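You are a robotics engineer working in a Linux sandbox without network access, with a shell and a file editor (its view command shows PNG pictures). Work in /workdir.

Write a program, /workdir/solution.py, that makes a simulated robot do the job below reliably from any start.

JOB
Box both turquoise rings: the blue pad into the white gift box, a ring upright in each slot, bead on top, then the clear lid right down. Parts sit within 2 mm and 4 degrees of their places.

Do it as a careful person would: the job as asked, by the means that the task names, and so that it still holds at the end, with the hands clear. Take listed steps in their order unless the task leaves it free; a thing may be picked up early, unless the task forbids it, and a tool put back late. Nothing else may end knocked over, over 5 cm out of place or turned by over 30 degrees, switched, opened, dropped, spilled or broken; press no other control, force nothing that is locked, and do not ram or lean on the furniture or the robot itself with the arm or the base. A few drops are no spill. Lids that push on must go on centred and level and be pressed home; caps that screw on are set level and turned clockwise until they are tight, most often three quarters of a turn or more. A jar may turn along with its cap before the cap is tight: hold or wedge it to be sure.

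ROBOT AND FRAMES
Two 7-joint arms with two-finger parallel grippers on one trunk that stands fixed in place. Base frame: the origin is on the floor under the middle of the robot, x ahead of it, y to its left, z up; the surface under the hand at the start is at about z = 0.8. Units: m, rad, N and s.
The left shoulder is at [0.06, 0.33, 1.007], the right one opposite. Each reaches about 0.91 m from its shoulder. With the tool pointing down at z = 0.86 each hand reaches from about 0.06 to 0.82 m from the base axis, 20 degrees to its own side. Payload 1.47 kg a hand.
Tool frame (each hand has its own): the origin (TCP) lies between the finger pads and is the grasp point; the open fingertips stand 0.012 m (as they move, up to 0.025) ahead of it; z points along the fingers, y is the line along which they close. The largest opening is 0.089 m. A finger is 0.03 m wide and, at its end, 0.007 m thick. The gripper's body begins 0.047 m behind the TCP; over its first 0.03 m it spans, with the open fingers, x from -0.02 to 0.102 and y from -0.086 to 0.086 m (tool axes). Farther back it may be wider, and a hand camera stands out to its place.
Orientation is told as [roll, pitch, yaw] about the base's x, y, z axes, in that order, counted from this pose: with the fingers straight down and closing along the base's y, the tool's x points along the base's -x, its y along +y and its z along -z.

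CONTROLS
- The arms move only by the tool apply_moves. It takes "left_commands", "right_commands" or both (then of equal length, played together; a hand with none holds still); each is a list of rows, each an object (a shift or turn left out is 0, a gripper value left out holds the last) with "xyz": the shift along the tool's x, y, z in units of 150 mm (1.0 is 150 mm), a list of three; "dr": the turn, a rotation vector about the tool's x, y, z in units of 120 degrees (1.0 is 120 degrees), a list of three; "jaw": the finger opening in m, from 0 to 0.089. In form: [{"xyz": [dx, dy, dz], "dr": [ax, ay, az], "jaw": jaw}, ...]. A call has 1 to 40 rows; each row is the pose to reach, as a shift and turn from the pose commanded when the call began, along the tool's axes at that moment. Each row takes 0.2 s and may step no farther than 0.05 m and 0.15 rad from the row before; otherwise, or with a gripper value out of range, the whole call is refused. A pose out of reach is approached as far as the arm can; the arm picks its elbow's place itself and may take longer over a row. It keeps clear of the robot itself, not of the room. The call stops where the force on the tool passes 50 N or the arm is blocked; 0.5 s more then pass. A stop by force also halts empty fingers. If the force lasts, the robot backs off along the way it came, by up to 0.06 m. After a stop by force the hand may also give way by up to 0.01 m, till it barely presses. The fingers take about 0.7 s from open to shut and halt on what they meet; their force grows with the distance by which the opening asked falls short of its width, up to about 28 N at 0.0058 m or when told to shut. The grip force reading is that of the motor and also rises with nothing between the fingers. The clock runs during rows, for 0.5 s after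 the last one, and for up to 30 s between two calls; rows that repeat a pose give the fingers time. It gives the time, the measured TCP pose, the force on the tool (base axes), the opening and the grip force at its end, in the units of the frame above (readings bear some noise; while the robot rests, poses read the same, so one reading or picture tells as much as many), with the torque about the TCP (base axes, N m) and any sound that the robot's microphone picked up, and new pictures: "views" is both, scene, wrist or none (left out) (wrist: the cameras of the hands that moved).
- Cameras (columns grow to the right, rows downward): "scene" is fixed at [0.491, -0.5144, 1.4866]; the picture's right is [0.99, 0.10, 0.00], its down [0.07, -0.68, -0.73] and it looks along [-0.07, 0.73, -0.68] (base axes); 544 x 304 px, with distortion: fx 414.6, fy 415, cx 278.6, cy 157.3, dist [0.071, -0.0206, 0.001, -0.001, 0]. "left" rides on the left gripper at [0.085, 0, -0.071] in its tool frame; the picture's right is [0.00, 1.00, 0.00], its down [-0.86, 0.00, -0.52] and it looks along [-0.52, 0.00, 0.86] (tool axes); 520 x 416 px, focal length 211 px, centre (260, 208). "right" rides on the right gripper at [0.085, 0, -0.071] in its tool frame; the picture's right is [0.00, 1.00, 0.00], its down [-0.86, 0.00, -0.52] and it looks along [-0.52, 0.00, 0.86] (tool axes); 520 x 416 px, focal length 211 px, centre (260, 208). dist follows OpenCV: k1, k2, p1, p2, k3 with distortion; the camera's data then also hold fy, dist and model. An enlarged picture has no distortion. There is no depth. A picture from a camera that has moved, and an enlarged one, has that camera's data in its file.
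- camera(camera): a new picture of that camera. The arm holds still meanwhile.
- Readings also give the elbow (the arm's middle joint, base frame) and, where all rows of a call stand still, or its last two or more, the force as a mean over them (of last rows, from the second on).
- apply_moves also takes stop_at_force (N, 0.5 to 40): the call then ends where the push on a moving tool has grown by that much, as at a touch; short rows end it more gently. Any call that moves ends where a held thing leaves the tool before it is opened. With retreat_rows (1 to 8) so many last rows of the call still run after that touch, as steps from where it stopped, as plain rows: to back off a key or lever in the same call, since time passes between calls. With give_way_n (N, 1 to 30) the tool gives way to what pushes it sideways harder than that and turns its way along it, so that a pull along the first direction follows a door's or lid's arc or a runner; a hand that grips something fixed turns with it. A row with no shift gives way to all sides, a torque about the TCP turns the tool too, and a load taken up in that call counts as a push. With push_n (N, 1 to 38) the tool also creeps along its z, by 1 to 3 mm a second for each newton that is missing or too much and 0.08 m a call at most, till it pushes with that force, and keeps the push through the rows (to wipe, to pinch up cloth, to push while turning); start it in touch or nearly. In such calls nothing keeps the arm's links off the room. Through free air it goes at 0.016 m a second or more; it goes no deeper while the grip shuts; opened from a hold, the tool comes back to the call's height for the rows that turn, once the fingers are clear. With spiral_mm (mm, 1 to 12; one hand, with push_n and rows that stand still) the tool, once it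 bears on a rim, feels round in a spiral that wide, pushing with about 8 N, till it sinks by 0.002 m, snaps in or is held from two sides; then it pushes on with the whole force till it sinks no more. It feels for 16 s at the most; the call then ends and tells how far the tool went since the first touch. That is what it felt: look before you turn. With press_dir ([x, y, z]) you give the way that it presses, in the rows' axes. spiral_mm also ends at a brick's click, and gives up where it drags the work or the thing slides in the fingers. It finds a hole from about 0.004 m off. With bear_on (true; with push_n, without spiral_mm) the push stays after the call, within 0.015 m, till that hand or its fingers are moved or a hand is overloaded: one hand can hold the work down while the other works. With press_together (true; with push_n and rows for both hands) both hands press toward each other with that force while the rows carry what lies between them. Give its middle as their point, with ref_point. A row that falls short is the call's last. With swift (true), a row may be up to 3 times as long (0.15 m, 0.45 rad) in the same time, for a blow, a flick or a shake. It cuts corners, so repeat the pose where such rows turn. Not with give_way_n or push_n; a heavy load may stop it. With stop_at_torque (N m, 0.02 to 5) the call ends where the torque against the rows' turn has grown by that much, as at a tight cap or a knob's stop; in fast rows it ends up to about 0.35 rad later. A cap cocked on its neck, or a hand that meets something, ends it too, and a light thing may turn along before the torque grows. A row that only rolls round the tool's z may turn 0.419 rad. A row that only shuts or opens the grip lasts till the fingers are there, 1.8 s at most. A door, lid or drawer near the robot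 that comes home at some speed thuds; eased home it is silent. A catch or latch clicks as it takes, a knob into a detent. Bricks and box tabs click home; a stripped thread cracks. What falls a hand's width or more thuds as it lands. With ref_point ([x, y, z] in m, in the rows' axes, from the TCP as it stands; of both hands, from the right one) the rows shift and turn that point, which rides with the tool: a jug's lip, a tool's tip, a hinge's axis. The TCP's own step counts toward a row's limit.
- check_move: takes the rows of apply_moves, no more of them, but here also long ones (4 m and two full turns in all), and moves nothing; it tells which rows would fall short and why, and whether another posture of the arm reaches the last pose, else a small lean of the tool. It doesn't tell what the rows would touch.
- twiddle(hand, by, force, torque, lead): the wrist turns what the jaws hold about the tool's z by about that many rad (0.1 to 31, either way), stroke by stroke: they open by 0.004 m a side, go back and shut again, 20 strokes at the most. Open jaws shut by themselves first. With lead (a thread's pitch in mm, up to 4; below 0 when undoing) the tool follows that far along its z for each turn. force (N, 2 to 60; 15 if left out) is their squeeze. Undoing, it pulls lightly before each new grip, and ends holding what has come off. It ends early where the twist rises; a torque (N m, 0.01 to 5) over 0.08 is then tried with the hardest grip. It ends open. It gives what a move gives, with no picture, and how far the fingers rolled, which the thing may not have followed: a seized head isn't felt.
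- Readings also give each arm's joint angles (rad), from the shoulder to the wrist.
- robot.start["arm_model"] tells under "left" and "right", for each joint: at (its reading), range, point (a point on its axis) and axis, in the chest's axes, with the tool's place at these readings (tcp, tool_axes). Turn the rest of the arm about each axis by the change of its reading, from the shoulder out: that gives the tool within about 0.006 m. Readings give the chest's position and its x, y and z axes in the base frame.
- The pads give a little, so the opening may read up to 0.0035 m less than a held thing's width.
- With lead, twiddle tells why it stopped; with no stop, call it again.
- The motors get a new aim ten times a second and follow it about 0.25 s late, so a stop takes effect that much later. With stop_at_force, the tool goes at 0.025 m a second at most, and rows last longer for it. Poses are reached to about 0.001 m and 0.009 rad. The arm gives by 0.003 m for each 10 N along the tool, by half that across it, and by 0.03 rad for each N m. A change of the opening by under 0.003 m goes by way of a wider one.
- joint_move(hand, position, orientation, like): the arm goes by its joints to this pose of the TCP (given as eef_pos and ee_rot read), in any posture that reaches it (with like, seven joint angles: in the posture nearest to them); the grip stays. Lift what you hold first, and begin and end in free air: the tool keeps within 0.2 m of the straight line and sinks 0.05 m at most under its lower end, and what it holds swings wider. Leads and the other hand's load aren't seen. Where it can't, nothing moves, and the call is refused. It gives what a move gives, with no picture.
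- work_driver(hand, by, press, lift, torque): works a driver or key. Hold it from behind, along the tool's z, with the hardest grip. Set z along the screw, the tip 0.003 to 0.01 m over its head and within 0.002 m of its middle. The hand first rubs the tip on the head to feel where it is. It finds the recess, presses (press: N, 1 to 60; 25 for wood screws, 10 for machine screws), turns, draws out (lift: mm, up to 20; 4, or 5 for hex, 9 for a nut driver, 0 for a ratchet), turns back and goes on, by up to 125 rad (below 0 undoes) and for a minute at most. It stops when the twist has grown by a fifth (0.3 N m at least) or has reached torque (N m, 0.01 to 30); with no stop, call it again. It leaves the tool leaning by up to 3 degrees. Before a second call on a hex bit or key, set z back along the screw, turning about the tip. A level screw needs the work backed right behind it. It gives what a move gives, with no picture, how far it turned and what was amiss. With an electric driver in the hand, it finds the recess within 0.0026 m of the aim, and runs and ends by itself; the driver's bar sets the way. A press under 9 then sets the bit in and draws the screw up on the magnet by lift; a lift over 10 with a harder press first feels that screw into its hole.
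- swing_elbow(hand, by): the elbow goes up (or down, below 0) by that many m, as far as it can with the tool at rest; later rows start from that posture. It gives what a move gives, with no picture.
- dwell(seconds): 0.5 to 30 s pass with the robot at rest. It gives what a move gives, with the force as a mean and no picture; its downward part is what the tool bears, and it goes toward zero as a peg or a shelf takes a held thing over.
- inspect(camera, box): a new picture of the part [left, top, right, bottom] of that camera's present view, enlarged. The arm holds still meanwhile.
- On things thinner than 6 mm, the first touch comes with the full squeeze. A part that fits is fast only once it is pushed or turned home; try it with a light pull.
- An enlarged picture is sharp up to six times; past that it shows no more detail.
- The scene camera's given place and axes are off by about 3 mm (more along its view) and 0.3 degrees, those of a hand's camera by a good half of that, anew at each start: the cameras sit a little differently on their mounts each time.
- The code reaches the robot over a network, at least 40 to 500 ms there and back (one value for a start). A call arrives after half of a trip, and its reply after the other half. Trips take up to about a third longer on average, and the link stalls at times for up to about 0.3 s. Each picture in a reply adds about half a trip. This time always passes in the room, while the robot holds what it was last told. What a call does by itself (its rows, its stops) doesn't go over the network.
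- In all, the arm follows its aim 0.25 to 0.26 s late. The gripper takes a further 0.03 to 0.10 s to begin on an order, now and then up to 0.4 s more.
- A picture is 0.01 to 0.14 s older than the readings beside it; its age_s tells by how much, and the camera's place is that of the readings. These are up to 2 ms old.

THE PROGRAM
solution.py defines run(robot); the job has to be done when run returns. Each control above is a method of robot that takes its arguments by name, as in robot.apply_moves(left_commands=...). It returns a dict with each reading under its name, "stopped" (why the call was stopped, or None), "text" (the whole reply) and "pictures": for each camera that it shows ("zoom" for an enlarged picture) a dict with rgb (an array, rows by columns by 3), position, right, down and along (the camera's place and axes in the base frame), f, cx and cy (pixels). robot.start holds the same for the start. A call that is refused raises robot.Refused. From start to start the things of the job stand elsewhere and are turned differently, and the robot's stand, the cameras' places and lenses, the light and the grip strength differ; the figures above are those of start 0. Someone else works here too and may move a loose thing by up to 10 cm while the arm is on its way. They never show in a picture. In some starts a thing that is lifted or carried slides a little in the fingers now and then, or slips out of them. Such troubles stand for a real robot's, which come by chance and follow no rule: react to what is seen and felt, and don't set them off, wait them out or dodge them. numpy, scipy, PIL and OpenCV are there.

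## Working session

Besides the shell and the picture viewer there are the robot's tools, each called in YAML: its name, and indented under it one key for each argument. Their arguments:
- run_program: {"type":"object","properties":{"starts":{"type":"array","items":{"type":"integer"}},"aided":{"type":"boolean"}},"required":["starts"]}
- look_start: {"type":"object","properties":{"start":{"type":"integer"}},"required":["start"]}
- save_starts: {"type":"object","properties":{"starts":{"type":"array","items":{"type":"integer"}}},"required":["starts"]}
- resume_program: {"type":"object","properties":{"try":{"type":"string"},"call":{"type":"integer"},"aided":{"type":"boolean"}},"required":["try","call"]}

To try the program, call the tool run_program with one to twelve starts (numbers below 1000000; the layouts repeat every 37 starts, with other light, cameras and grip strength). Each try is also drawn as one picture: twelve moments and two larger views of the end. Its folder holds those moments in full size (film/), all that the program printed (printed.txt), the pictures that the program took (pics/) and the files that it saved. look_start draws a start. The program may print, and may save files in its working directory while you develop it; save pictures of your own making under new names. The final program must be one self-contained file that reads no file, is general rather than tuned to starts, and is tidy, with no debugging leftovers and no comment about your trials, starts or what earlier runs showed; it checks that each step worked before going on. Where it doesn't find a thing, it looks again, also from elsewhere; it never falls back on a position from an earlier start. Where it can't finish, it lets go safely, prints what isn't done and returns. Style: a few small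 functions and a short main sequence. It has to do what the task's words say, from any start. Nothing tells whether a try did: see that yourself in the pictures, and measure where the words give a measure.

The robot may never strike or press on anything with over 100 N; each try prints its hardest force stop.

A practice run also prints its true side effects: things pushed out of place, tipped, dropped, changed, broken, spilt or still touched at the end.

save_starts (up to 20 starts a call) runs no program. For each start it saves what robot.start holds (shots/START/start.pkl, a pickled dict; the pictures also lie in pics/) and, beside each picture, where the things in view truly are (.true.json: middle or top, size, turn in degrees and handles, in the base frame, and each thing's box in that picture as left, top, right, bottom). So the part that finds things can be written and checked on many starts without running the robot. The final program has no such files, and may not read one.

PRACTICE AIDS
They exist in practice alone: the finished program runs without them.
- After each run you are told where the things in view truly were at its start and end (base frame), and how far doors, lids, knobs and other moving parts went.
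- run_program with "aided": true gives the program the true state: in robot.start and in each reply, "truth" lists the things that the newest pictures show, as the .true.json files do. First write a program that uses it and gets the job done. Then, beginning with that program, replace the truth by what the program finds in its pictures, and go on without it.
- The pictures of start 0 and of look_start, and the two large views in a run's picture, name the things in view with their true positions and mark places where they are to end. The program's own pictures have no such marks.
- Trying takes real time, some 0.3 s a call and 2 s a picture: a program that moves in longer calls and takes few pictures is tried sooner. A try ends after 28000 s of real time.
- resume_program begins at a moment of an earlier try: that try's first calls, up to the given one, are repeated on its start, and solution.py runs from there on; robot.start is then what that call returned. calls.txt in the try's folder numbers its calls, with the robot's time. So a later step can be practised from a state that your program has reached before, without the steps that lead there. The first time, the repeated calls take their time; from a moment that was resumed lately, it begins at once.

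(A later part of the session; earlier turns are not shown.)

View /workdir/view/a.png

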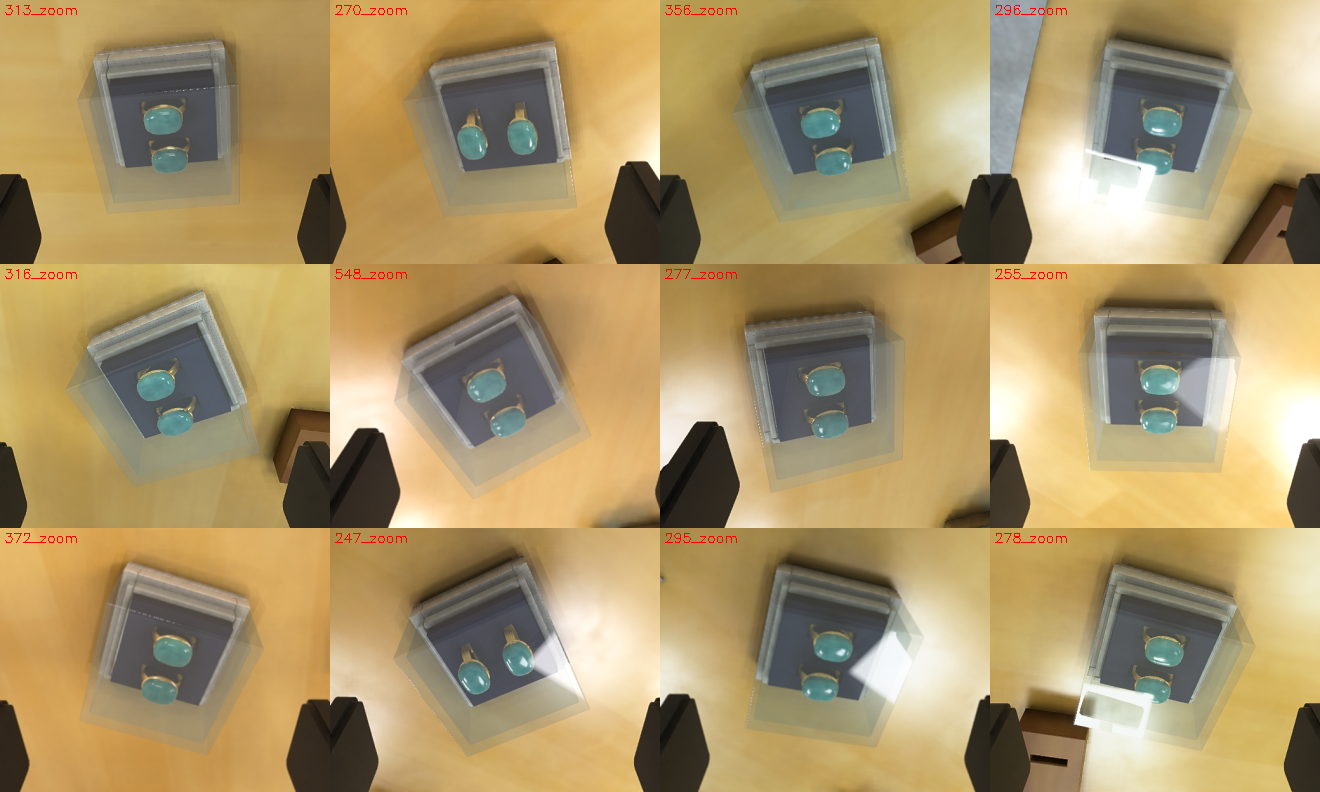

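View /workdir/runs/040_start720/film.png

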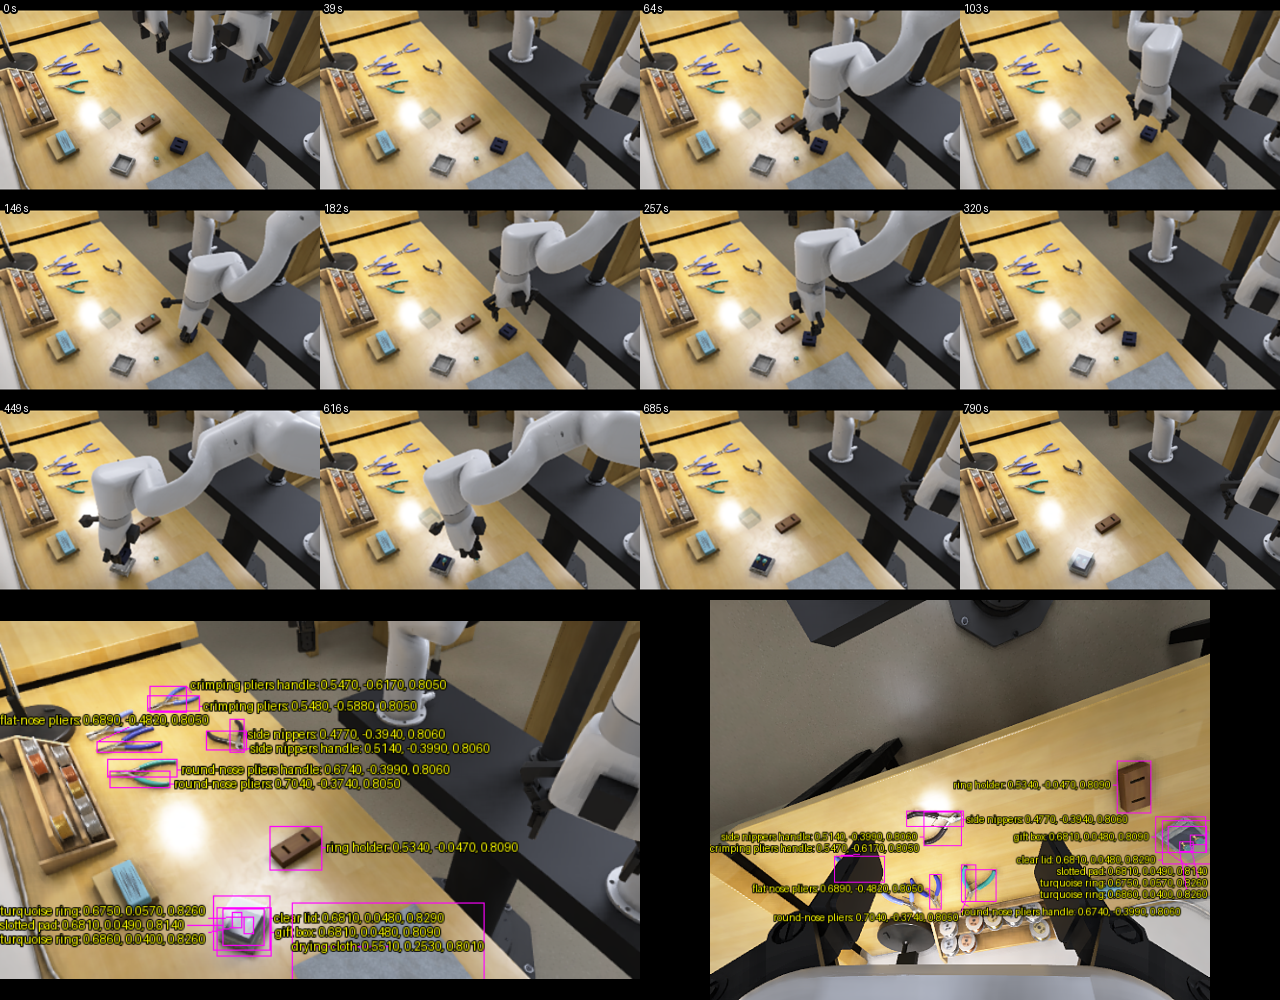

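```bash
cd /workdir && sed -n 700,1130p solution.py
```

```text
        self.aim, self.lens = self.pose, robot.start["pictures"][side]
        camera = shift(*1000 * np.array(self.lens["position"]))
        axes = np.array([self.lens[axis] for axis in ("right", "down", "along")]).T
        camera[:3, :3] = Rotation.from_matrix(axes).as_matrix()
        self.mount, self.calibrated = inv(self.pose) @ camera, False
        self.load = None

    def read(self, reply):
        pose = shift(*1000 * np.array(reply[self.side + "_eef_pos"]))
        pose[:3, :3] = Rotation.from_euler("xyz", reply[self.side + "_ee_rot"]).as_matrix()
        self.pose, self.opening = pose @ DOWN, 1000 * reply[self.side + "_opening"]
        self.last_joint = np.degrees(reply[self.side + "_joint angles"][-1])

    def bearing(self, place):
        return np.degrees(np.arctan2(*(place - self.shoulder).T[1::-1]))

    def twist(self, pose):
        """How far the wrist is turned from the arm's direction, in a pose or a stack of them."""
        yaw = np.arctan2(-pose[..., 1, 0] - pose[..., 0, 1], pose[..., 1, 1] - pose[..., 0, 0])
        return (self.sign * (np.degrees(yaw) - self.bearing(pose[..., :3, 3])) + 40) % 360 - 40

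    def stretch(self, pose):
        """The distance from the shoulder to the wrist, in a pose or a stack of them."""
        axis = pose[..., :3, 2]
        flange = pose[..., :3, 3] - 247 * axis - self.shoulder
        across = flange - (flange * axis).sum(-1, keepdims=True) * axis
        return norm(flange - 76 * unit(across), axis=-1)

    def facing(self, place, twist):
        """A pose at a place with this twist, leaning outward as far as the reach demands."""
        ahead = shift(*place) @ turn(z=self.bearing(np.array(place)))
        poses = [ahead @ turn(y=-lean) @ turn(z=self.sign * twist) @ DOWN
                 for lean in range(0, 36, 5)]
        return next((pose for pose in poses if self.stretch(pose) < STRETCH - 20), poses[-1])

    def path(self, start, goal, step, swing=7.5):
        """Poses along a straight line, turning the way that the wrist's range allows."""
        ends = []
        for pose in (start, goal):
            yaw = self.bearing(pose[:3, 3]) + self.sign * self.twist(pose)
            ends.append(np.r_[pose[:3, 3], yaw, turn_of(turn(z=-yaw) @ pose @ DOWN)])
        way = ends[1] - ends[0]
        count = max(norm(way[:3]) / step, (abs(way[3]) + norm(way[4:])) / swing)
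        return [shift(*at[:3]) @ turn(z=at[3]) @ turn(*at[4:]) @ DOWN
                for at in np.linspace(*ends, int(count) + 2)[1:]]

    def commands(self, poses, **more):
        steps = [inv(self.aim) @ pose for pose in poses]
        return {self.side + "_commands": [
            dict(xyz=(step[:3, 3] / 150).tolist(), dr=(turn_of(step) / 120).tolist(), **more)
            for step in steps]}

    def reaches(self, poses):
        """Whether the robot expects to get through these poses in their order."""
        rows = [row for start, goal in zip([self.aim] + poses, poses)
                for row in self.path(start, goal, 300, 60)]
        return "fall short" not in self.robot.check_move(**self.commands(rows))["text"]

    def play(self, poses, jaw=None, **options):
        """Run through poses in one call; tells if it was "stopped" or fell "short", or None."""
        more = {} if jaw is None else {"jaw": float(np.clip(jaw, 0, WIDE)) / 1000}
        reply = self.robot.apply_moves(**self.commands(poses, **more), **options)
        self.read(reply)
        short = "out of reach" in reply["text"]
        end = "stopped" if reply["stopped"] else "short" if short else None
        self.aim = self.pose if end else poses[-1]
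        return end

    def follow(self, poses, jaw=None):
        """Run through poses in free air; tells whether the hand came to rest at the last."""
        poses = poses + poses[-1:] * 2
        for first in range(0, len(poses), 20):
            end = self.play(poses[first:first + 20], jaw)
            if end == "stopped" and self.load and not self.holds(self.load.width):
                raise Trouble(f"the {self.load.part.name} has slipped out of the fingers")
            if end == "stopped":
                raise Trouble(f"the {self.side} hand met something")
            if end:
                break
        miss = inv(poses[-1]) @ self.pose
        there = alike(poses[-1], self.pose, 2.5, 1.5)
        share = 0.3 if there and not end else 1.0
        self.aim = poses[-1] @ shift(*share * miss[:3, 3]) @ turn(*share * turn_of(miss))
        return there

    def raise_elbow(self):
        """With the elbow on top, the joints stay far from their ends."""
        self.read(self.robot.swing_elbow(hand=self.side, by=0.3))

    def unwind(self):
        """The last joint should read about 180 less than the twist, and not a full turn more."""
        if self.last_joint > self.twist(self.pose):
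            self.follow([self.aim @ turn(z=self.sign * angle) for angle in range(7, 180, 7)])

    def approach(self, goal, jaw=None, step=35.0):
        """Go straight to a goal, or as near to it as the arm gets."""
        for _ in range(3):
            if self.follow(self.path(self.aim, goal, step), jaw):
                return
            self.raise_elbow()

    def move(self, goal, jaw=None, step=35.0):
        self.approach(goal, jaw, step)
        if not alike(self.pose, goal, 6, 4):
            raise Trouble(f"the {self.side} hand did not get where it was sent")

    def above(self, pose):
        """The pose raised until the hand and its load clear everything on the bench."""
        points = [BODY, finger_corners(20)]
        if self.load:    # it may slide down in the fingers
            shape, up = self.load.part.shape, pose[2, :3]
            points.append(moved(self.load.held, shape.skin) - up * shape.radius / 4)
        return shift(z=max(0, self.skyline() - lowest(pose, np.vstack(points)))) @ pose

    def travel(self, goal, jaw=None):
        """Rise, cross the bench and stop over a goal."""
        if self.above(self.aim)[2, 3] > self.aim[2, 3] + 2:
            self.move(self.above(self.aim), step=10)
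        goal = self.above(goal)
        self.unwind()
        self.raise_elbow()
        there = self.follow([self.above(pose) for pose in self.path(self.aim, goal, 30)], jaw)
        self.raise_elbow()
        if not there:
            self.approach(goal, jaw)

    def settle(self, goal, tolerance):
        """Get the measured pose onto the goal; the arm ignores small steps, so it hops."""
        for attempt in range(10):
            miss = norm((goal - self.pose)[:3, 3] * [1, 1, 0.4])
            if miss < tolerance + 0.03 * attempt and gap(goal, self.pose)[1] < 0.7:
                return
            self.follow([shift(z=2.5) @ goal, goal])

    def feel(self, goal, force=3.0, step=1.0):
        """Go toward a goal until something pushes back; tells how far above it that was."""
        poses = self.path(self.aim, goal, max(step, gap(self.aim, goal)[0] / 37))
        ended = self.play(poses + [goal], stop_at_force=force)
        return self.pose[2, 3] - goal[2, 3] if ended else 0.0

    def grip(self, jaw):
        self.play([self.aim] * 3, jaw)

    def holds(self, width):
        return -3.8 < self.opening - width < 2

    def look(self, point=None, radius=None):
        """The camera's whole view, or an enlarged one of a ball round a point."""
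        camera = self.pose @ self.mount
        if point is None:
            picture = self.robot.camera(camera=self.side)["pictures"][self.side]
            return View(picture, camera, self.pose, self.opening)
        whole, size = View(self.lens, camera, self.pose, 0), np.array(self.lens["rgb"].shape[1::-1])
        half = size * np.clip(1.1 * radius * whole.scale(point) / size[1], 1 / 12, 0.5)
        corner = np.clip(whole.project(point) - half, 0, size - 2 * half)
        box = np.r_[corner.astype(int), corner.astype(int) + (2 * half).astype(int)].tolist()
        picture = self.robot.inspect(camera=self.side, box=box)["pictures"]["zoom"]
        return View(picture, camera, self.pose, self.opening)

    def calibrate(self):
        """Find where the camera really sits, from the outline of the hand's own fingers."""
        views = []
        for jaw in (20, 75):
            self.grip(jaw)
            view = self.look(moved(self.pose, [0, 0, 8]), 21 + 0.44 * jaw)
            view.covers = []
            views.append(view)
        pose, quality = refine(Fingers(), self.pose, views, (4, 4, 4, 0.15, 0.15, 0.15),
                               reaches=(7, 5, 3, 1.5, 0.7, 0.5))
        if quality > 0.8:
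            self.mount, self.calibrated = inv(pose) @ self.pose @ self.mount, True


# ---------------------------------------------------------------- where things are

VANTAGES = [(510, 110, 25), (620, 110, 20), (560, 20, 120), (570, 100, 200)]    # x, |y|, twist
GOOD = 0.6    # the least quality of a fit that is believed


class Part:
    def __init__(self, name, shape):
        self.name, self.shape = name, shape
        self.pose = None       # None while it is lost
        self.sure = False      # measured from close by, and not disturbed since
        self.fell = None       # where a block left the fingers; it may lie anyhow until placed
        self.placed = False    # last seen in the place that the job has for it
        self.views = []        # from the latest close look
        self.missed_by = None  # the arm whose close look did not show it

    @property
    def middle(self):
        return moved(self.pose, self.shape.middle)

    def near(self, other, distance):
        known = self.pose is not None and other.pose is not None
        return known and norm((self.middle - other.middle)[:2]) < distance


class Bench:
    """The two arms and what is known of the parts."""

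    def __init__(self, robot):
        self.arms = [Arm(robot, side, self.skyline) for side in ("right", "left")]
        self.pad, self.holder = Part("pad", PAD), Part("ring holder", HOLDER)
        self.box, self.lid = Part("box", BOX), Part("lid", LID)
        self.rings = [Part("first ring", RING), Part("second ring", RING)]
        self.parts = [self.pad, self.holder, self.box, self.lid] + self.rings
        self.flops = []        # the tool's poses at grasps that came to nothing
        self.reopenings = 0

    def others(self, part):
        return [other for other in self.parts if other is not part and other.pose is not None]

    def covers(self, part):
        """The solids that may hide a part's edges, or be taken for those of a clear one."""
        margin = np.array([[-2], [2]]) * part.shape.clear
        return [(other.pose, [solid + margin for solid in other.shape.solids])
                for other in self.others(part) if not other.shape.clear]

    def skyline(self):
        """A height above all parts on the bench; one that fell may lie on top of the others."""
        loads = [arm.load.part for arm in self.arms if arm.load]
        loose = [part for part in self.parts if part not in loads]
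        tops = [moved(part.pose, part.shape.skin)[:, 2].max() + 4 for part in loose
                if part.pose is not None]
        unsure = any(part.fell is not None and not part.sure for part in loose)
        return max([CLEAR + 34 * unsure] + tops)

    def centre(self):
        return np.mean([part.middle for part in self.others(None)] + [(560, 0, TABLE)], axis=0)

    def beads(self, but=None):
        return [moved(ring.pose, RING.bead) for ring in self.others(but) if ring.shape is RING]

    def use(self, arm):
        """Make room for an arm and see that its camera is calibrated."""
        other = self.arms[arm is self.arms[0]]
        if gap(other.pose, other.rest)[0] > 10:
            other.travel(other.rest, WIDE)
        for x, y, twist in VANTAGES:
            if not arm.calibrated:
                arm.travel(arm.facing((x, arm.sign * y, TABLE + 220), twist))
                arm.calibrate()
        return arm

    def observer(self, part):
        """The arm that is best placed to look at a part."""
        return self.use(min(self.arms, key=lambda arm: norm(part.middle - arm.shoulder)
                            + 0.3 * min(norm(part.middle - arm.pose[:3, 3]), 200)
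                            + 170 * (arm is part.missed_by)))

    def close_views(self, arm, part, radius):
        """Views of a part from one side after another, the least hidden first."""
        point = part.middle
        solids = [(other.pose, other.shape.solids) for other in self.others(part)]
        skin = moved(part.pose, part.shape.skin)

        def drawback(pose):
            eye = (pose @ arm.mount)[:3, 3]
            unseen = np.any([hidden(moved(inv(at), skin), moved(inv(at), eye), solid)
                             for at, solid in solids] + [skin[:, 2] < 0], axis=0).mean()
            near = sum(gap(pose, done)[1] < 60 for done in used)
            return unseen + near + abs(arm.twist(pose) - arm.twist(arm.pose)) / 1000

        height = max(CLEAR, point[2] + 25) + 30
        poses, used = [arm.facing((*point[:2], height), twist) for twist in range(20, 291, 45)], []
        while len(used) < 5:
            used.append(poses.pop(int(np.argmin([drawback(pose) for pose in poses]))))
            arm.travel(used[-1], WIDE)
            yield arm.look(point, radius)

    def examine(self, part):
        """Measure a part, and the one that it may sit in, from close by."""
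        host, fell = self.pad if part.shape is RING else self.box, part.fell is not None
        hosted = part is not host and part.near(host, 25)
        radius = max(part.shape.radius + 8 + 25 * fell, 38 if hosted else 28)
        arm, views, fit = self.observer(part), [], Fit(None, 0.0)
        for view in self.close_views(arm, part, radius):
            views.append(view)
            if len(views) < 2:
                continue
            if hosted and len(views) == 2:
                self.refit(host, views)
            covers = self.covers(part)
            if part.shape is RING:
                fit = best([fit] + [fit_ring([other, view], part.middle, self.beads(part), covers)
                                    for other in views[:-1]])
            else:
                anyhow = fell or hosted and len(views) > 2 and fit.quality < GOOD
                fit = best([fit, fit_block(part.shape, part.pose, views[-2:], covers, anyhow)])
            if fit.quality > 0.75 or len(views) > 2 and not 0.35 < fit.quality < GOOD:
                break
        part.sure, part.views = fit.quality > GOOD, views[-2:]
        part.pose, part.missed_by = (fit.pose, None) if part.sure else (None, arm)

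    def refit(self, part, views):
        """Correct a block's pose by these views; tells if it was still about there."""
        fit = fit_block(part.shape, part.pose, views, self.covers(part))
        if fit.quality > GOOD:
            part.pose = fit.pose
        return fit.quality > GOOD

    def seek_block(self, part, arm, view):
        """Look for a block in a wide view and check the likely places in enlarged ones."""
        covers, shape, fit = self.covers(part), part.shape, Fit(None, 0.0)
        guesses = search(shape, view, covers, self.centre(), SPREAD)[:6]
        if shape is LID and self.box.pose is not None:
            guesses.append(self.box.pose @ shift(z=BOX_SHOULDER))
        for guess in guesses:
            if fit.quality < 0.85:
                zoom = arm.look(moved(guess, shape.middle), shape.radius + 15)
                fit = best([fit, fit_block(shape, guess, [zoom], covers)])
        return fit.pose if fit.quality > GOOD + 0.1 else None

    def seek_fallen(self, part, view):
        """Look closely at the likely places round the one where a block fell, and at the box."""
        guesses = search(part.shape, view, self.covers(part), part.fell, SPREAD / 2)[:2]
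        if self.box.pose is not None:
            guesses.append(self.box.pose @ shift(z=BOX_SHOULDER))
        for guess in guesses:
            if part.pose is None:
                part.pose = guess
                self.examine(part)

    def seek_rings(self, arm, view):
        """Look for beads in a wide view, and in enlarged parts of it if too few show there."""
        centre = self.centre()
        tiles = [np.array([x, y, TABLE]) for x in (440, 580, 720) for y in (-240, -80, 80, 240)]
        missing, spots = [ring for ring in self.rings if ring.pose is None], []
        for tile in [None] + sorted(tiles, key=lambda tile: norm(tile - centre)):
            if len(spots) < len(missing) and (tile is None or view.shows(tile[None])[0]):
                spots += self.new_beads(view if tile is None else arm.look(tile, 85), spots)
        for spot in sorted(spots, key=lambda spot: norm(spot - centre)):
            for ring in [ring for ring in missing if ring.pose is None][:1]:
                ring.pose = shift(*spot - RING.bead)
                self.examine(ring)

    def new_beads(self, view, spots):
        """Where a view shows bead-like patches near the other parts, apart from the known ones."""
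        found = [view.at_height(middle_of(hull), TABLE + 20) for hull in beads_in(view, TABLE + 20)]
        return [spot for spot in found
                if norm(spot - self.centre()) < SPREAD and 320 < spot[0] < 830
                and all(norm(np.cross(bead - view.eye, unit(spot - view.eye))) > 9
                        for bead in self.beads() + spots)]

    def survey(self, first=0):
        """Search for every lost part, from one vantage after another."""
        for (x, y, twist), arm in product(VANTAGES[first:] + VANTAGES[:first], self.arms):
            if all(part.pose is not None for part in self.parts):
                return
            self.use(arm).travel(arm.facing((x, arm.sign * y, TABLE + 220), twist), WIDE)
            view = arm.look()
            for part in self.parts:
                if part.pose is None and part.shape is not RING:
                    part.pose = self.seek_block(part, arm, view)
            self.seek_rings(arm, view)
            for part in self.parts:
                if part.pose is None and part.fell is not None:
                    self.seek_fallen(part, view)

    def find(self, part):
        """Make sure of a part's pose: look closely where it was seen, else search for it."""
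        for vantage in (0, 0, 1, 2):
            if part.pose is None:
                self.survey(vantage)
            if part.pose is None:
                break
            if not part.sure:
                self.examine(part)
            if part.sure:
                return
        raise Trouble(f"the {part.name} cannot be found")


# ---------------------------------------------------------------- grasps and routes

Grasp = namedtuple("Grasp", "hold width cost")    # hold: the tool's pose in the part's frame
Route = namedtuple("Route", "cost part arm grasp opening seat")
# A place for a part, in its host's frame: the part goes in by depth and is let go at drop above.
Seat = namedtuple("Seat", "host pose depth drop cost", defaults=(0.0, 0.0, 0.0))


def grasps_at(frame, faces, width, leans, bites, cost=0.0):
    """Grasps of a frame's origin from above; a bite is (depth, offset sideways, cost)."""
    return [Grasp(frame @ turn(z=face) @ turn(y=lean) @ DOWN
                  @ shift(x=side * aside, z=depth - fingertip(width)), width, cost + extra)
            for face, lean, (depth, aside, extra) in product(faces, leans, bites)
            for side in ((1, -1) if aside else (0,))]


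def clearance(tool, opening, points):
    """The distance from the fingers to the nearest of these points; below 0 inside."""
    local = moved(inv(tool), points[norm(points - tool[:3, 3], axis=1) < 85])
    return min(np.maximum(low - local, local - high).max(1).min(initial=20)
               for low, high in finger_solids(opening))


def ring_grasps():
    """The bead by its sides, or by its ends where the band stays free; else the whole ring."""
    bead = shift(*RING.bead)
    grasps = grasps_at(bead, (0, 180), 11, range(-50, 51, 5),
                       [(5, 0, 0), (3.5, 0, 3), (5, 9, 3), (3.5, 9, 6)])
    grasps += grasps_at(bead, (0, 180), 11, [*range(-90, -54, 5), *range(55, 91, 5)],
                        [(5, 0, 0), (3.5, 0, 3), (3.5, 10, 8), (2.2, 10, 20)], 30)
    ends = grasps_at(bead, (90, 270), 15, range(-110, 111, 5), [
        (4.5, 0, 0), (3.5, 0, 3), (4.5, 8, 1), (4, 11, 3), (3.4, 12, 5), (3, 12.5, 9)], 18)
    for skew in (-10, 0, 10):
        ends += grasps_at(bead @ turn(y=skew), (90, 270), 15, range(-40, 41, 10),
                          [(3, 0, 0), (2, 0, 15)], 30 + abs(skew))
    for skew in (-15, 15):
        grasps += grasps_at(bead @ turn(x=skew), (0, 180), 11, range(-30, 31, 5),
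                            [(3, 0, 0), (2.2, 0, 6)], 35)
    band = np.vstack([RING.band(60)[0] * [1.06, 0, 1.06] + [0, y, 0] for y in (-1.5, 1.5)])
    grasps += [grasp for grasp in ends if clearance(grasp.hold, 15.4, band) > 0]
    leans = [side * lean for side in (1, -1) for lean in (81, 91, 130, 135, 140, 145, 180)]
    grasps += grasps_at(np.eye(4), (90, 270), 19.6, leans, [
        (5, 0, 0), (3, 0, 2), (3, 5, 3), (3, 10, 4), (2, 0, 20), (1, 0, 30), (0, 0, 45)], 12)
    leans = [side * lean for side in (1, -1) for lean in (51, 61, 71, 101, 111, 155, 165, 195, 205)]
    grasps += grasps_at(np.eye(4), (90, 270), 19.6, leans, [(5, 0, 0), (3, 6, 3), (2, 12, 9)], 45)
    for slant, skew in product((81, -81), (-15, 0, 15)):
        frame = shift(z=2.8) @ turn(x=slant) @ turn(z=skew)
        grasps += grasps_at(frame, (0, 180), 25.5, [0],
                            [(3.4, 0, 0), (3.4, 10, 2), (2, 0, 25)], 20 + abs(skew))
        grasps += grasps_at(frame, (0, 180), 25.5, (-24, -12, 12, 24),
                            [(2.4, 12, 0), (1.6, 12, 5)], 50 + abs(skew))
    return grasps


def block_grasps(shape, width, bites):
    """A block's sides from above, and from all round to turn it over."""
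    top, middle = shift(z=shape.height), shift(*shape.middle)
```

```bash
cd /workdir && sed -n 1130,1577p solution.py
```

```text
    top, middle = shift(z=shape.height), shift(*shape.middle)
    return (grasps_at(top, SQUARE, width, range(-48, 49, 4), bites)
            + grasps_at(middle, SQUARE, width, range(-180, 180, 5), [(-1, 0, 20), (-7, 0, 25)]))


SQUARE = (0, 90, 180, 270)
GRASPS = {
    PAD: block_grasps(PAD, 45, [(13, 0, 0), (10.5, 0, 8), (8, 0, 14), (5.5, 0, 18),
                                (5.5, 12, 25), (3.5, 12, 35)]),
    LID: block_grasps(LID, 58, [(15, 0, 0), (8, 0, 14)]),
    RING: ring_grasps(),
}
HOLDS = {shape: np.array([grasp.hold for grasp in grasps]) for shape, grasps in GRASPS.items()}


def strain(arm, pose, shape):
    """How awkward each grasp of a part in this pose is for an arm; endless where out of range."""
    tools = pose @ HOLDS[shape]
    twist, lean = arm.twist(tools), np.degrees(np.arccos(np.clip(-tools[:, 2, 2], -1, 1)))
    stretch = np.maximum(arm.stretch(tools), arm.stretch(shift(z=45) @ tools))
    cost = 0.2 * lean + 0.3 * np.maximum(0, stretch - STRETCH + 30) + 0.015 * abs(twist - 100)
    fine = (stretch < STRETCH) & (5 < twist) & (twist < 290) & (lowest(tools, BODY) > CLEAR - 10)
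    return np.where(fine, cost, np.inf)


def staleness(bench, pose, shape):
    """The cost of each grasp of a part in this pose for being like those that came to nothing."""
    tools = pose @ HOLDS[shape]
    cost = np.zeros(len(tools))
    for flop in bench.flops:
        step = inv(flop) @ tools
        similar = (norm(step[:, :3, 3], axis=1) < 30) & (abs(step[:, 1, 1]) > 0.9)
        cost += similar * np.where(step[:, 2, 2] > 0.93, 20, 10)
    return np.where(cost < 45, cost, np.inf)


def room(tool, width, points, spares):
    """The cost of the tightness round a grasp, and the finger opening that suits it."""
    shut, options = clearance(tool, width, points), [(np.inf, None)]
    if lowest(tool, finger_corners(width)) > TABLE + 0.1 and shut > 0.3:
        for spare in spares:
            free = clearance(tool, width + spare, points)
            least = min(shut, free if spare > 4 else free + 2)    # barely open, it may brush a part
            if least > 0.3:
                cost = 3 * max(0, 3 - free) + 2 * max(0, 8 - spare) + 30 * max(0, 0.8 - least)
                options.append((cost, width + spare))
    return min(options)


def obstacles(bench, part):
    return np.vstack([moved(other.pose, other.shape.skin) for other in bench.others(part)])


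def place_of(seat):
    """Where a part is let go, in the base frame."""
    return shift(z=seat.drop) @ (levelled(seat.host.pose) if seat.host else np.eye(4)) @ seat.pose


def routes(bench, part, start, seats, spares=(12, 8, 5)):
    """The ways to take a part from a pose to one of these seats, cheapest first."""
    points, grasps, queue = obstacles(bench, part), GRASPS[part.shape], []
    pick = cache(lambda k: room(start @ grasps[k].hold, grasps[k].width, points, spares))
    for a, arm in enumerate(bench.arms):
        first = strain(arm, start, part.shape) + staleness(bench, start, part.shape)
        for s, seat in enumerate(seats):
            costs = first + strain(arm, place_of(seat), part.shape) + seat.cost
            queue += [(costs[k] + grasps[k].cost, False, a, s, k)
                      for k in np.flatnonzero(costs < np.inf)]
    heapify(queue)
    while queue:
        cost, whole, a, s, k = heappop(queue)    # whole: the cost includes the fingers' room
        tight, opening = pick(k)
        if whole:
            yield Route(cost, part, bench.arms[a], grasps[k], opening, seats[s])
        elif opening:
            tight += room(place_of(seats[s]) @ grasps[k].hold, grasps[k].width, points, (8, 3.5))[0]
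            if tight < np.inf:
                heappush(queue, (cost + tight, True, a, s, k))


def rolled_in(ring, seat):
    """Whether a ring is in a seat's slot already, but has rolled over in it."""
    step = inv(place_of(seat)) @ ring.pose
    return norm(step[:2, 3]) < 3 and step[2, 3] < 2 and step[1, 1] > 0.95 and tilt(step) > 20


def slots(bench, ring, host, offset):
    """The seats in the slots of the pad or the holder that no other ring takes."""
    other = bench.rings[ring is bench.rings[0]]
    height = host.shape.height - SLOT_DEPTH + 9.9
    seats = [Seat(host, shift(y=y, z=height) @ turn(z=yaw), SLOT_DEPTH, drop, 3 * drop)
             for y, yaw, drop in product((offset, -offset), (0, 180), (0, 2.5, 5.5))]
    return [seat._replace(cost=seat.cost - 30 * rolled_in(ring, seat)) for seat in seats
            if other.pose is None or norm(other.middle - place_of(seat)[:3, 3]) > 14]


def holder_slots(bench, part):
    """The seats in the holder that a ring can be moved to."""
    if part.shape is not RING or bench.holder.pose is None:
        return []
    return [seat._replace(cost=seat.cost + 20)
            for seat in slots(bench, part, bench.holder, HOLDER_SLOT)
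            if norm(part.middle - place_of(seat)[:3, 3]) > 14 or rolled_in(part, seat)]


def seats_of(bench, part):
    """The places that the job has for a part; the pad is best turned so that rings go in easily."""
    box = bench.box
    if part.shape is RING:
        return slots(bench, part, bench.pad, PAD_SLOT)
    if part is bench.lid:
        return [Seat(box, shift(z=BOX_SHOULDER) @ turn(z=yaw), BOX_RIM - BOX_SHOULDER)
                for yaw in SQUARE]
    seats, extras = [], [grasp.cost for grasp in GRASPS[RING]]
    for yaw in SQUARE:
        ring = box.pose @ shift(z=22) @ turn(z=yaw)
        later = min(100, *((strain(arm, ring, RING) + extras).min() for arm in bench.arms))
        seats += [Seat(box, shift(z=BOX_FLOOR) @ turn(z=yaw), BOX_RIM - BOX_FLOOR, drop,
                       2 * later + drop / 2) for drop in (7, 11)]
    return seats


def free_spot(bench, part):
    """A place on bare table amid the parts."""
    points = obstacles(bench, None)
    x, y, _ = np.median([other.middle for other in bench.others(part)], axis=0)
    spots = np.array(list(product(range(-60, 91, 15), range(-120, 121, 15)))) + (min(x, 580), y)
    rooms = np.array([norm(points[:, :2] - spot, axis=1).min() for spot in spots])
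    fares = np.minimum(rooms, part.shape.radius + 35) - 0.1 * norm(spots - (540, 0), axis=1)
    return shift(*spots[fares.argmax()], TABLE)


def onward(bench, part, pose, goals):
    """The cost of the best way on from a pose to one of these seats."""
    return next((route.cost for route in routes(bench, part, pose, goals)), 200)


def ring_rests(bench, ring, goals):
    """Seats for a ring on bare table, best those with an easy way on to a goal."""
    spot, seats, lying = free_spot(bench, ring), [], tilt(ring.pose) > 55
    rests = [shift(z=3.5) @ turn(x=slant) for slant in (81, -81)] if lying else [shift(z=9.8)]
    for yaw, rest in product(range(0, 360, 30), rests):
        pose = spot @ turn(z=yaw) @ rest
        seats.append(Seat(None, pose, cost=onward(bench, ring, pose, goals)))
        if lying:    # from the edge of its bead a ring lies down by itself
            edge = shift(z=5.2) @ pose @ turn(x=24 * np.sign(pose[2, 1]))
            seats.append(Seat(None, edge, drop=2, cost=seats[-1].cost + 20))
    pose = shift(*-ring.pose[:3, 3]) @ ring.pose    # a last resort: put down as it is
    pose = shift(z=-lowest(pose, RING.skin)) @ pose
    return seats + [Seat(None, spot @ turn(z=yaw) @ pose, drop=1, cost=300) for yaw in SQUARE]


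def block_rests(bench, block, goals):
    """Seats for a block on bare table: upright, or other rests as steps to that. Let go at a
    slant it settles by itself."""
    spot, seats = free_spot(bench, block), []
    for slants in (0, 24, 36), (90, 100), (180,):
        goals = list(goals) + seats[::3]
        for yaw in range(0, 360, 30):
            poses = [turn(z=yaw) @ turn(x=slant) @ turn(z=face) @ shift(*-block.shape.middle)
                     for face, slant in product(SQUARE, slants)]
            poses = [spot @ shift(z=-lowest(pose, block.shape.corners)) @ pose for pose in poses]
            later = onward(bench, block, poses[0], goals) + slants[0]
            seats += [Seat(None, pose, cost=later + abs(tilt(pose) - slants[0])) for pose in poses]
    return seats


def ways(bench, part, seats):
    """Routes to these seats; then to places where the part can be taken anew; then routes that
    take a boxed ring out of its way; last of all tight ones."""
    holder = holder_slots(bench, part)
    yield from routes(bench, part, part.pose, seats)
    yield from routes(bench, part, part.pose, holder)
    table = (ring_rests if part.shape is RING else block_rests)(bench, part, seats + holder)
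    yield from routes(bench, part, part.pose, table)
    for ring in bench.rings:
        if part.shape is RING and ring.placed and ring.near(part, 45):
            yield from routes(bench, ring, ring.pose, holder_slots(bench, ring), (12, 8, 5, 3.5))
    yield from routes(bench, part, part.pose, seats + holder + table, (3.5,))


def choose(bench, part, seats):
    """The first route that the arm can follow."""
    refused = []
    for route in ways(bench, part, seats):
        ends = [pose @ route.grasp.hold for pose in (route.part.pose, place_of(route.seat))]
        if any(arm is route.arm and all(alike(*pair, 30, 4) for pair in zip(ends, poses))
               for arm, poses in refused):
            continue
        if bench.use(route.arm).reaches([shift(z=z) @ end for end in ends for z in (45, 0, 45)]):
            return route
        refused.append((route.arm, ends))
    raise Trouble(f"no way to take hold of the {part.name}")


# ---------------------------------------------------------------- taking and placing

# Where to aim, in the part's x and y, on one try after another when it meets the rim.
RING_TRIES = [(0, y) for y in (0, 0, 1.2, -1.2, 2.6, -2.6)]
BLOCK_TRIES = [(0, 0)] * 3 + list(product((0.6, -0.6), repeat=2))


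def check_place(bench, arm, part):
    """A last look from above the grasp: someone may have moved the part."""
    view = arm.look(part.middle, part.shape.radius + 8)
    if part.shape is RING:
        fit = refine(RING, part.pose, [view], (0.6, 0.6, 0.6, 0.3, 0.3, 0.3), bench.covers(part))
    else:
        fit = fit_block(part.shape, part.pose, [view], bench.covers(part))
    if fit.quality < GOOD or not alike(part.pose, fit.pose):
        raise Trouble(f"the {part.name} is not where it was")
    part.pose = fit.pose


def centred(part, tool):
    """A part's pose in the tool frame after the fingers have shut; a standing ring tips."""
    held = inv(tool) @ part.pose
    if part.shape is RING and tilt(part.pose) < 20:
        bead, foot = moved(held, [RING.bead, (0, 0, -9.8)])
        swing = np.degrees(np.cross(bead - foot, (0, -bead[1], 0))) / norm(bead - foot) ** 2
        return shift(*foot) @ turn(*swing) @ shift(*-foot) @ held
    return shift(y=-moved(held, part.shape.middle)[1]) @ held


def take(bench, route):
    part, arm, grasp = route.part, route.arm, route.grasp
    arm.travel(part.pose @ grasp.hold, WIDE)
    check_place(bench, arm, part)
    goal, part.sure, part.placed = part.pose @ grasp.hold, False, False
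    arm.move(arm.above(goal), route.opening)
    if arm.feel(shift(z=4) @ goal, step=2.5) > 2 or arm.feel(goal, 2.5) > 2:
        raise Trouble(f"the fingers did not get round the {part.name}")
    arm.settle(goal, 0.4 if part.shape is RING else 0.8)
    arm.grip(grasp.width - 5)
    if not arm.holds(grasp.width):
        raise Trouble(f"the fingers did not close on the {part.name}")
    arm.load = Load(part, centred(part, arm.pose), grasp.width, part.pose)


def oddness(slide):
    """How unlikely a movement of the load between the fingers is, as a loss of quality."""
    return abs(slide[:3, 3]) @ (0.02, 0.05, 0.005) + abs(turn_of(slide)) @ (0.005, 0.015, 0.005)


def check_load(arm):
    """Measure how the part sits in the fingers now: it may have slid down or swung."""
    part, held, width, _ = arm.load
    part.pose = arm.pose @ held
    view = arm.look(part.middle, part.shape.radius + 8)
    fit = refine(part.shape, part.pose, [view], (0.5,) * 6)
    if fit.quality < 0.8:
        spread = (1, 1, 1, *4 - 3 * abs(held[1, :3]))    # a swing is hard to see: expect little
        pinch = shift(*moved(held, RING.bead if part.shape is RING else part.shape.middle))
        slides = [*product(range(0, 13, 2), (-7, 0, 7), [0], (-7, 0, 7)),
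                  *product((0, 3, 6), [0], range(-24, 25, 6), [0]),
                  *product((0, 3), (-15, 0, 15), [0], (-15, 0, 15))]
        starts = [shift(z=-drop) @ arm.pose @ pinch @ turn(*swing) @ inv(pinch) @ held
                  for drop, *swing in slides]
        fits = [fit] + [refine(part.shape, start, [view], spread) for start in starts]
        fit = max(fits, key=lambda fit: fit.quality - oddness(inv(arm.pose) @ fit.pose @ inv(held)))
    if fit.quality < 0.4 or not arm.holds(width):
        raise Trouble(f"the {part.name} has slipped")
    part.pose, arm.load = fit.pose, arm.load._replace(held=inv(arm.pose) @ fit.pose)


def check_host(bench, arm, host):
    """Whether the part that takes the load is still there; else follow it, with what is in it."""
    before, view = host.pose, arm.look(host.middle, host.shape.radius + 8)
    if bench.refit(host, [view]) and alike(before, host.pose):
        return True
    host.pose = before
    riders = [(part, inv(before) @ part.pose) for part in bench.others(arm.load.part)
              if part.near(host, 28)]
    arm.travel(shift(z=40) @ arm.aim @ shift(x=-40))    # from here the fingers hide less
    for part, _ in riders:
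        part.pose, part.sure = None, False
    found = bench.seek_block(host, arm, arm.look())
    if found is None:
        raise Trouble(f"the {host.name} is not where it was")
    for part, offset in riders:
        part.pose = host.shape.turned_like(found, before) @ offset
    return alike(before, host.pose)


def insert(arm, seat, aside=(0, 0)):
    """Lower the load into its seat, or a little aside of it; tells whether it went in."""
    goal, way_in = place_of(seat) @ shift(*aside) @ inv(arm.load.held), seat.depth - seat.drop
    rim = shift(z=way_in + 2) @ goal
    arm.move(arm.above(goal))
    if arm.feel(rim, step=2.5) > 2:
        return False
    arm.settle(rim, 0.35)
    return arm.feel(shift(z=-2) @ goal, step=0.5) < 4


def roll_upright(arm, seat):
    """Turn a ring about its own middle, so that the band stays in the slot."""
    start = arm.pose @ arm.load.held
    step = inv(start) @ shift(z=1) @ place_of(seat)
    poses = [start @ shift(*share * step[:3, 3]) @ turn(*share * turn_of(step)) @ inv(arm.load.held)
             for share in np.linspace(0.05, 1, 20)]
    if not arm.play(poses + poses[-1:], stop_at_force=8):
        arm.settle(poses[-1], 0.4)


def release(bench, arm):
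    (part, held, width, _), arm.load = arm.load, None
    part.pose = arm.pose @ held
    for ring in bench.rings:
        ring.sure = ring.sure and not ring.near(part, 60)
    arm.grip(room(arm.pose, width, obstacles(bench, part), (8, 3.5))[1] or width + 3.5)
    arm.move(arm.above(arm.aim), step=6)


def put(bench, route):
    part, arm, seat = route.part, route.arm, route.seat
    if part.shape is RING and seat.host and rolled_in(part, seat):
        roll_upright(arm, seat)
        return release(bench, arm)
    for aside in RING_TRIES if part.shape is RING else BLOCK_TRIES:
        arm.travel(place_of(seat) @ inv(arm.load.held))
        check_load(arm)
        if (seat.host is None or check_host(bench, arm, seat.host)) and insert(arm, seat, aside):
            if seat.host is bench.box and part is bench.lid:
                arm.feel(shift(z=-5) @ arm.aim, 8)
            return release(bench, arm)
    raise Trouble(f"the {part.name} would not go into its place")


def transfer(bench, part, seats):
    """Take a part to one of these seats, or a step toward that."""
    route = choose(bench, part, seats)
    bench.flops.append(route.part.pose @ route.grasp.hold)
    take(bench, route)
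    put(bench, route)
    bench.flops.pop()


def recover(bench):
    """Put back what is still held, free the hands, and trust no pose any more."""
    for arm in bench.arms:
        if arm.load and arm.holds(arm.load.width):
            seat = Seat(None, arm.load.origin, SLOT_DEPTH)
            try:
                arm.travel(seat.pose @ inv(arm.load.held))
                insert(arm, seat)
            finally:
                release(bench, arm)
        elif arm.load:
            part, arm.load = arm.load.part, None
            part.pose = None
            part.fell = None if part.shape is RING else np.r_[arm.pose[:2, 3], TABLE]
        if arm.above(arm.aim)[2, 3] > arm.aim[2, 3] + 2:
            arm.grip(arm.opening + 4)
            arm.move(arm.above(arm.aim), step=6)
    for part in bench.parts:
        part.sure = False
    bench.rings.reverse()    # one may be in the way of the other


# ---------------------------------------------------------------- the job

def seated(bench, part):
    """Whether a part was last seen in one of its seats; a ring is judged mainly by its bead."""
    point, offsets, angles = np.zeros(3), (6, 6, 2), 3.5
    if part.shape is RING:
        point, offsets, angles = RING.bead, 1.5, (15, 10, 3.8)
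    for seat in seats_of(bench, part):
        step = inv(levelled(seat.host.pose) @ seat.pose) @ part.pose
        if all(abs(moved(step, point) - point) < offsets) and all(abs(turn_of(step)) < angles):
            return True
    return False


def check(bench, part):
    """Whether a part is in its place; it gets a close look unless that is beyond doubt."""
    if not (part.sure and part.placed):
        bench.find(part)
        if not part.near(bench.box, 25):
            bench.find(bench.box)
        part.placed = seated(bench, part)
        part.fell = None if part.placed else part.fell
    return part.placed


def check_beads(bench):
    """Through the closed lid, the beads must still show over the slots."""
    lid, beads = bench.lid, []
    places = np.array([moved(lid.pose @ turn(z=yaw), (PAD_SLOT, 0, 23)) for yaw in SQUARE])
    for _ in bench.rings:
        bead, _ = locate_bead(lid.views, lid.middle, beads)
        beads += [] if bead is None else [bead]
    if bench.reopenings < 2 and any(norm(places - bead, axis=1).min() > 7 for bead in beads):
        bench.reopenings += 1
        for ring in bench.rings:
            ring.placed = False


def advance(bench):
    """Do the next step of the job; tells whether all is done instead."""
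    lid = bench.lid
    if any(part.pose is None for part in bench.parts if part is not bench.holder):
        bench.survey()
    if lid.fell is not None:
        bench.find(lid)
    contents = [bench.pad] + sorted(bench.rings, key=lambda ring: not ring.near(bench.box, 55))
    if lid.near(bench.box, 50) and check(bench, lid):
        check_beads(bench)
        if all(part.placed for part in contents):
            return True
    if lid.near(bench.box, 50):
        transfer(bench, lid, [])
        return False
    for part in contents + [lid]:
        if not check(bench, part):
            transfer(bench, part, seats_of(bench, part))
            break
    return False


def finish(bench):
    """Leave the hands empty and clear of the bench."""
    recover(bench)
    for arm in bench.arms:
        arm.travel(arm.rest, WIDE)


def run(robot):
    bench, troubles, troubled = Bench(robot), Counter(), False
    for _ in range(36):
        try:
            if troubled:
                recover(bench)
            troubled = False
            if advance(bench):
                break
        except (Trouble, robot.Refused) as trouble:
            print("Trouble:", trouble)
            troubles[str(trouble)] += 1
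            troubled = True
            if troubles[str(trouble)] > 7:
                break
    try:
        finish(bench)
    except (Trouble, robot.Refused) as trouble:
        print("The hands may not be clear:", trouble)
    undone = [part.name for part in (bench.pad, *bench.rings, bench.lid) if not part.placed]
    print("Not in place: " + ", ".join(undone) if undone else "Both rings are boxed.")
```

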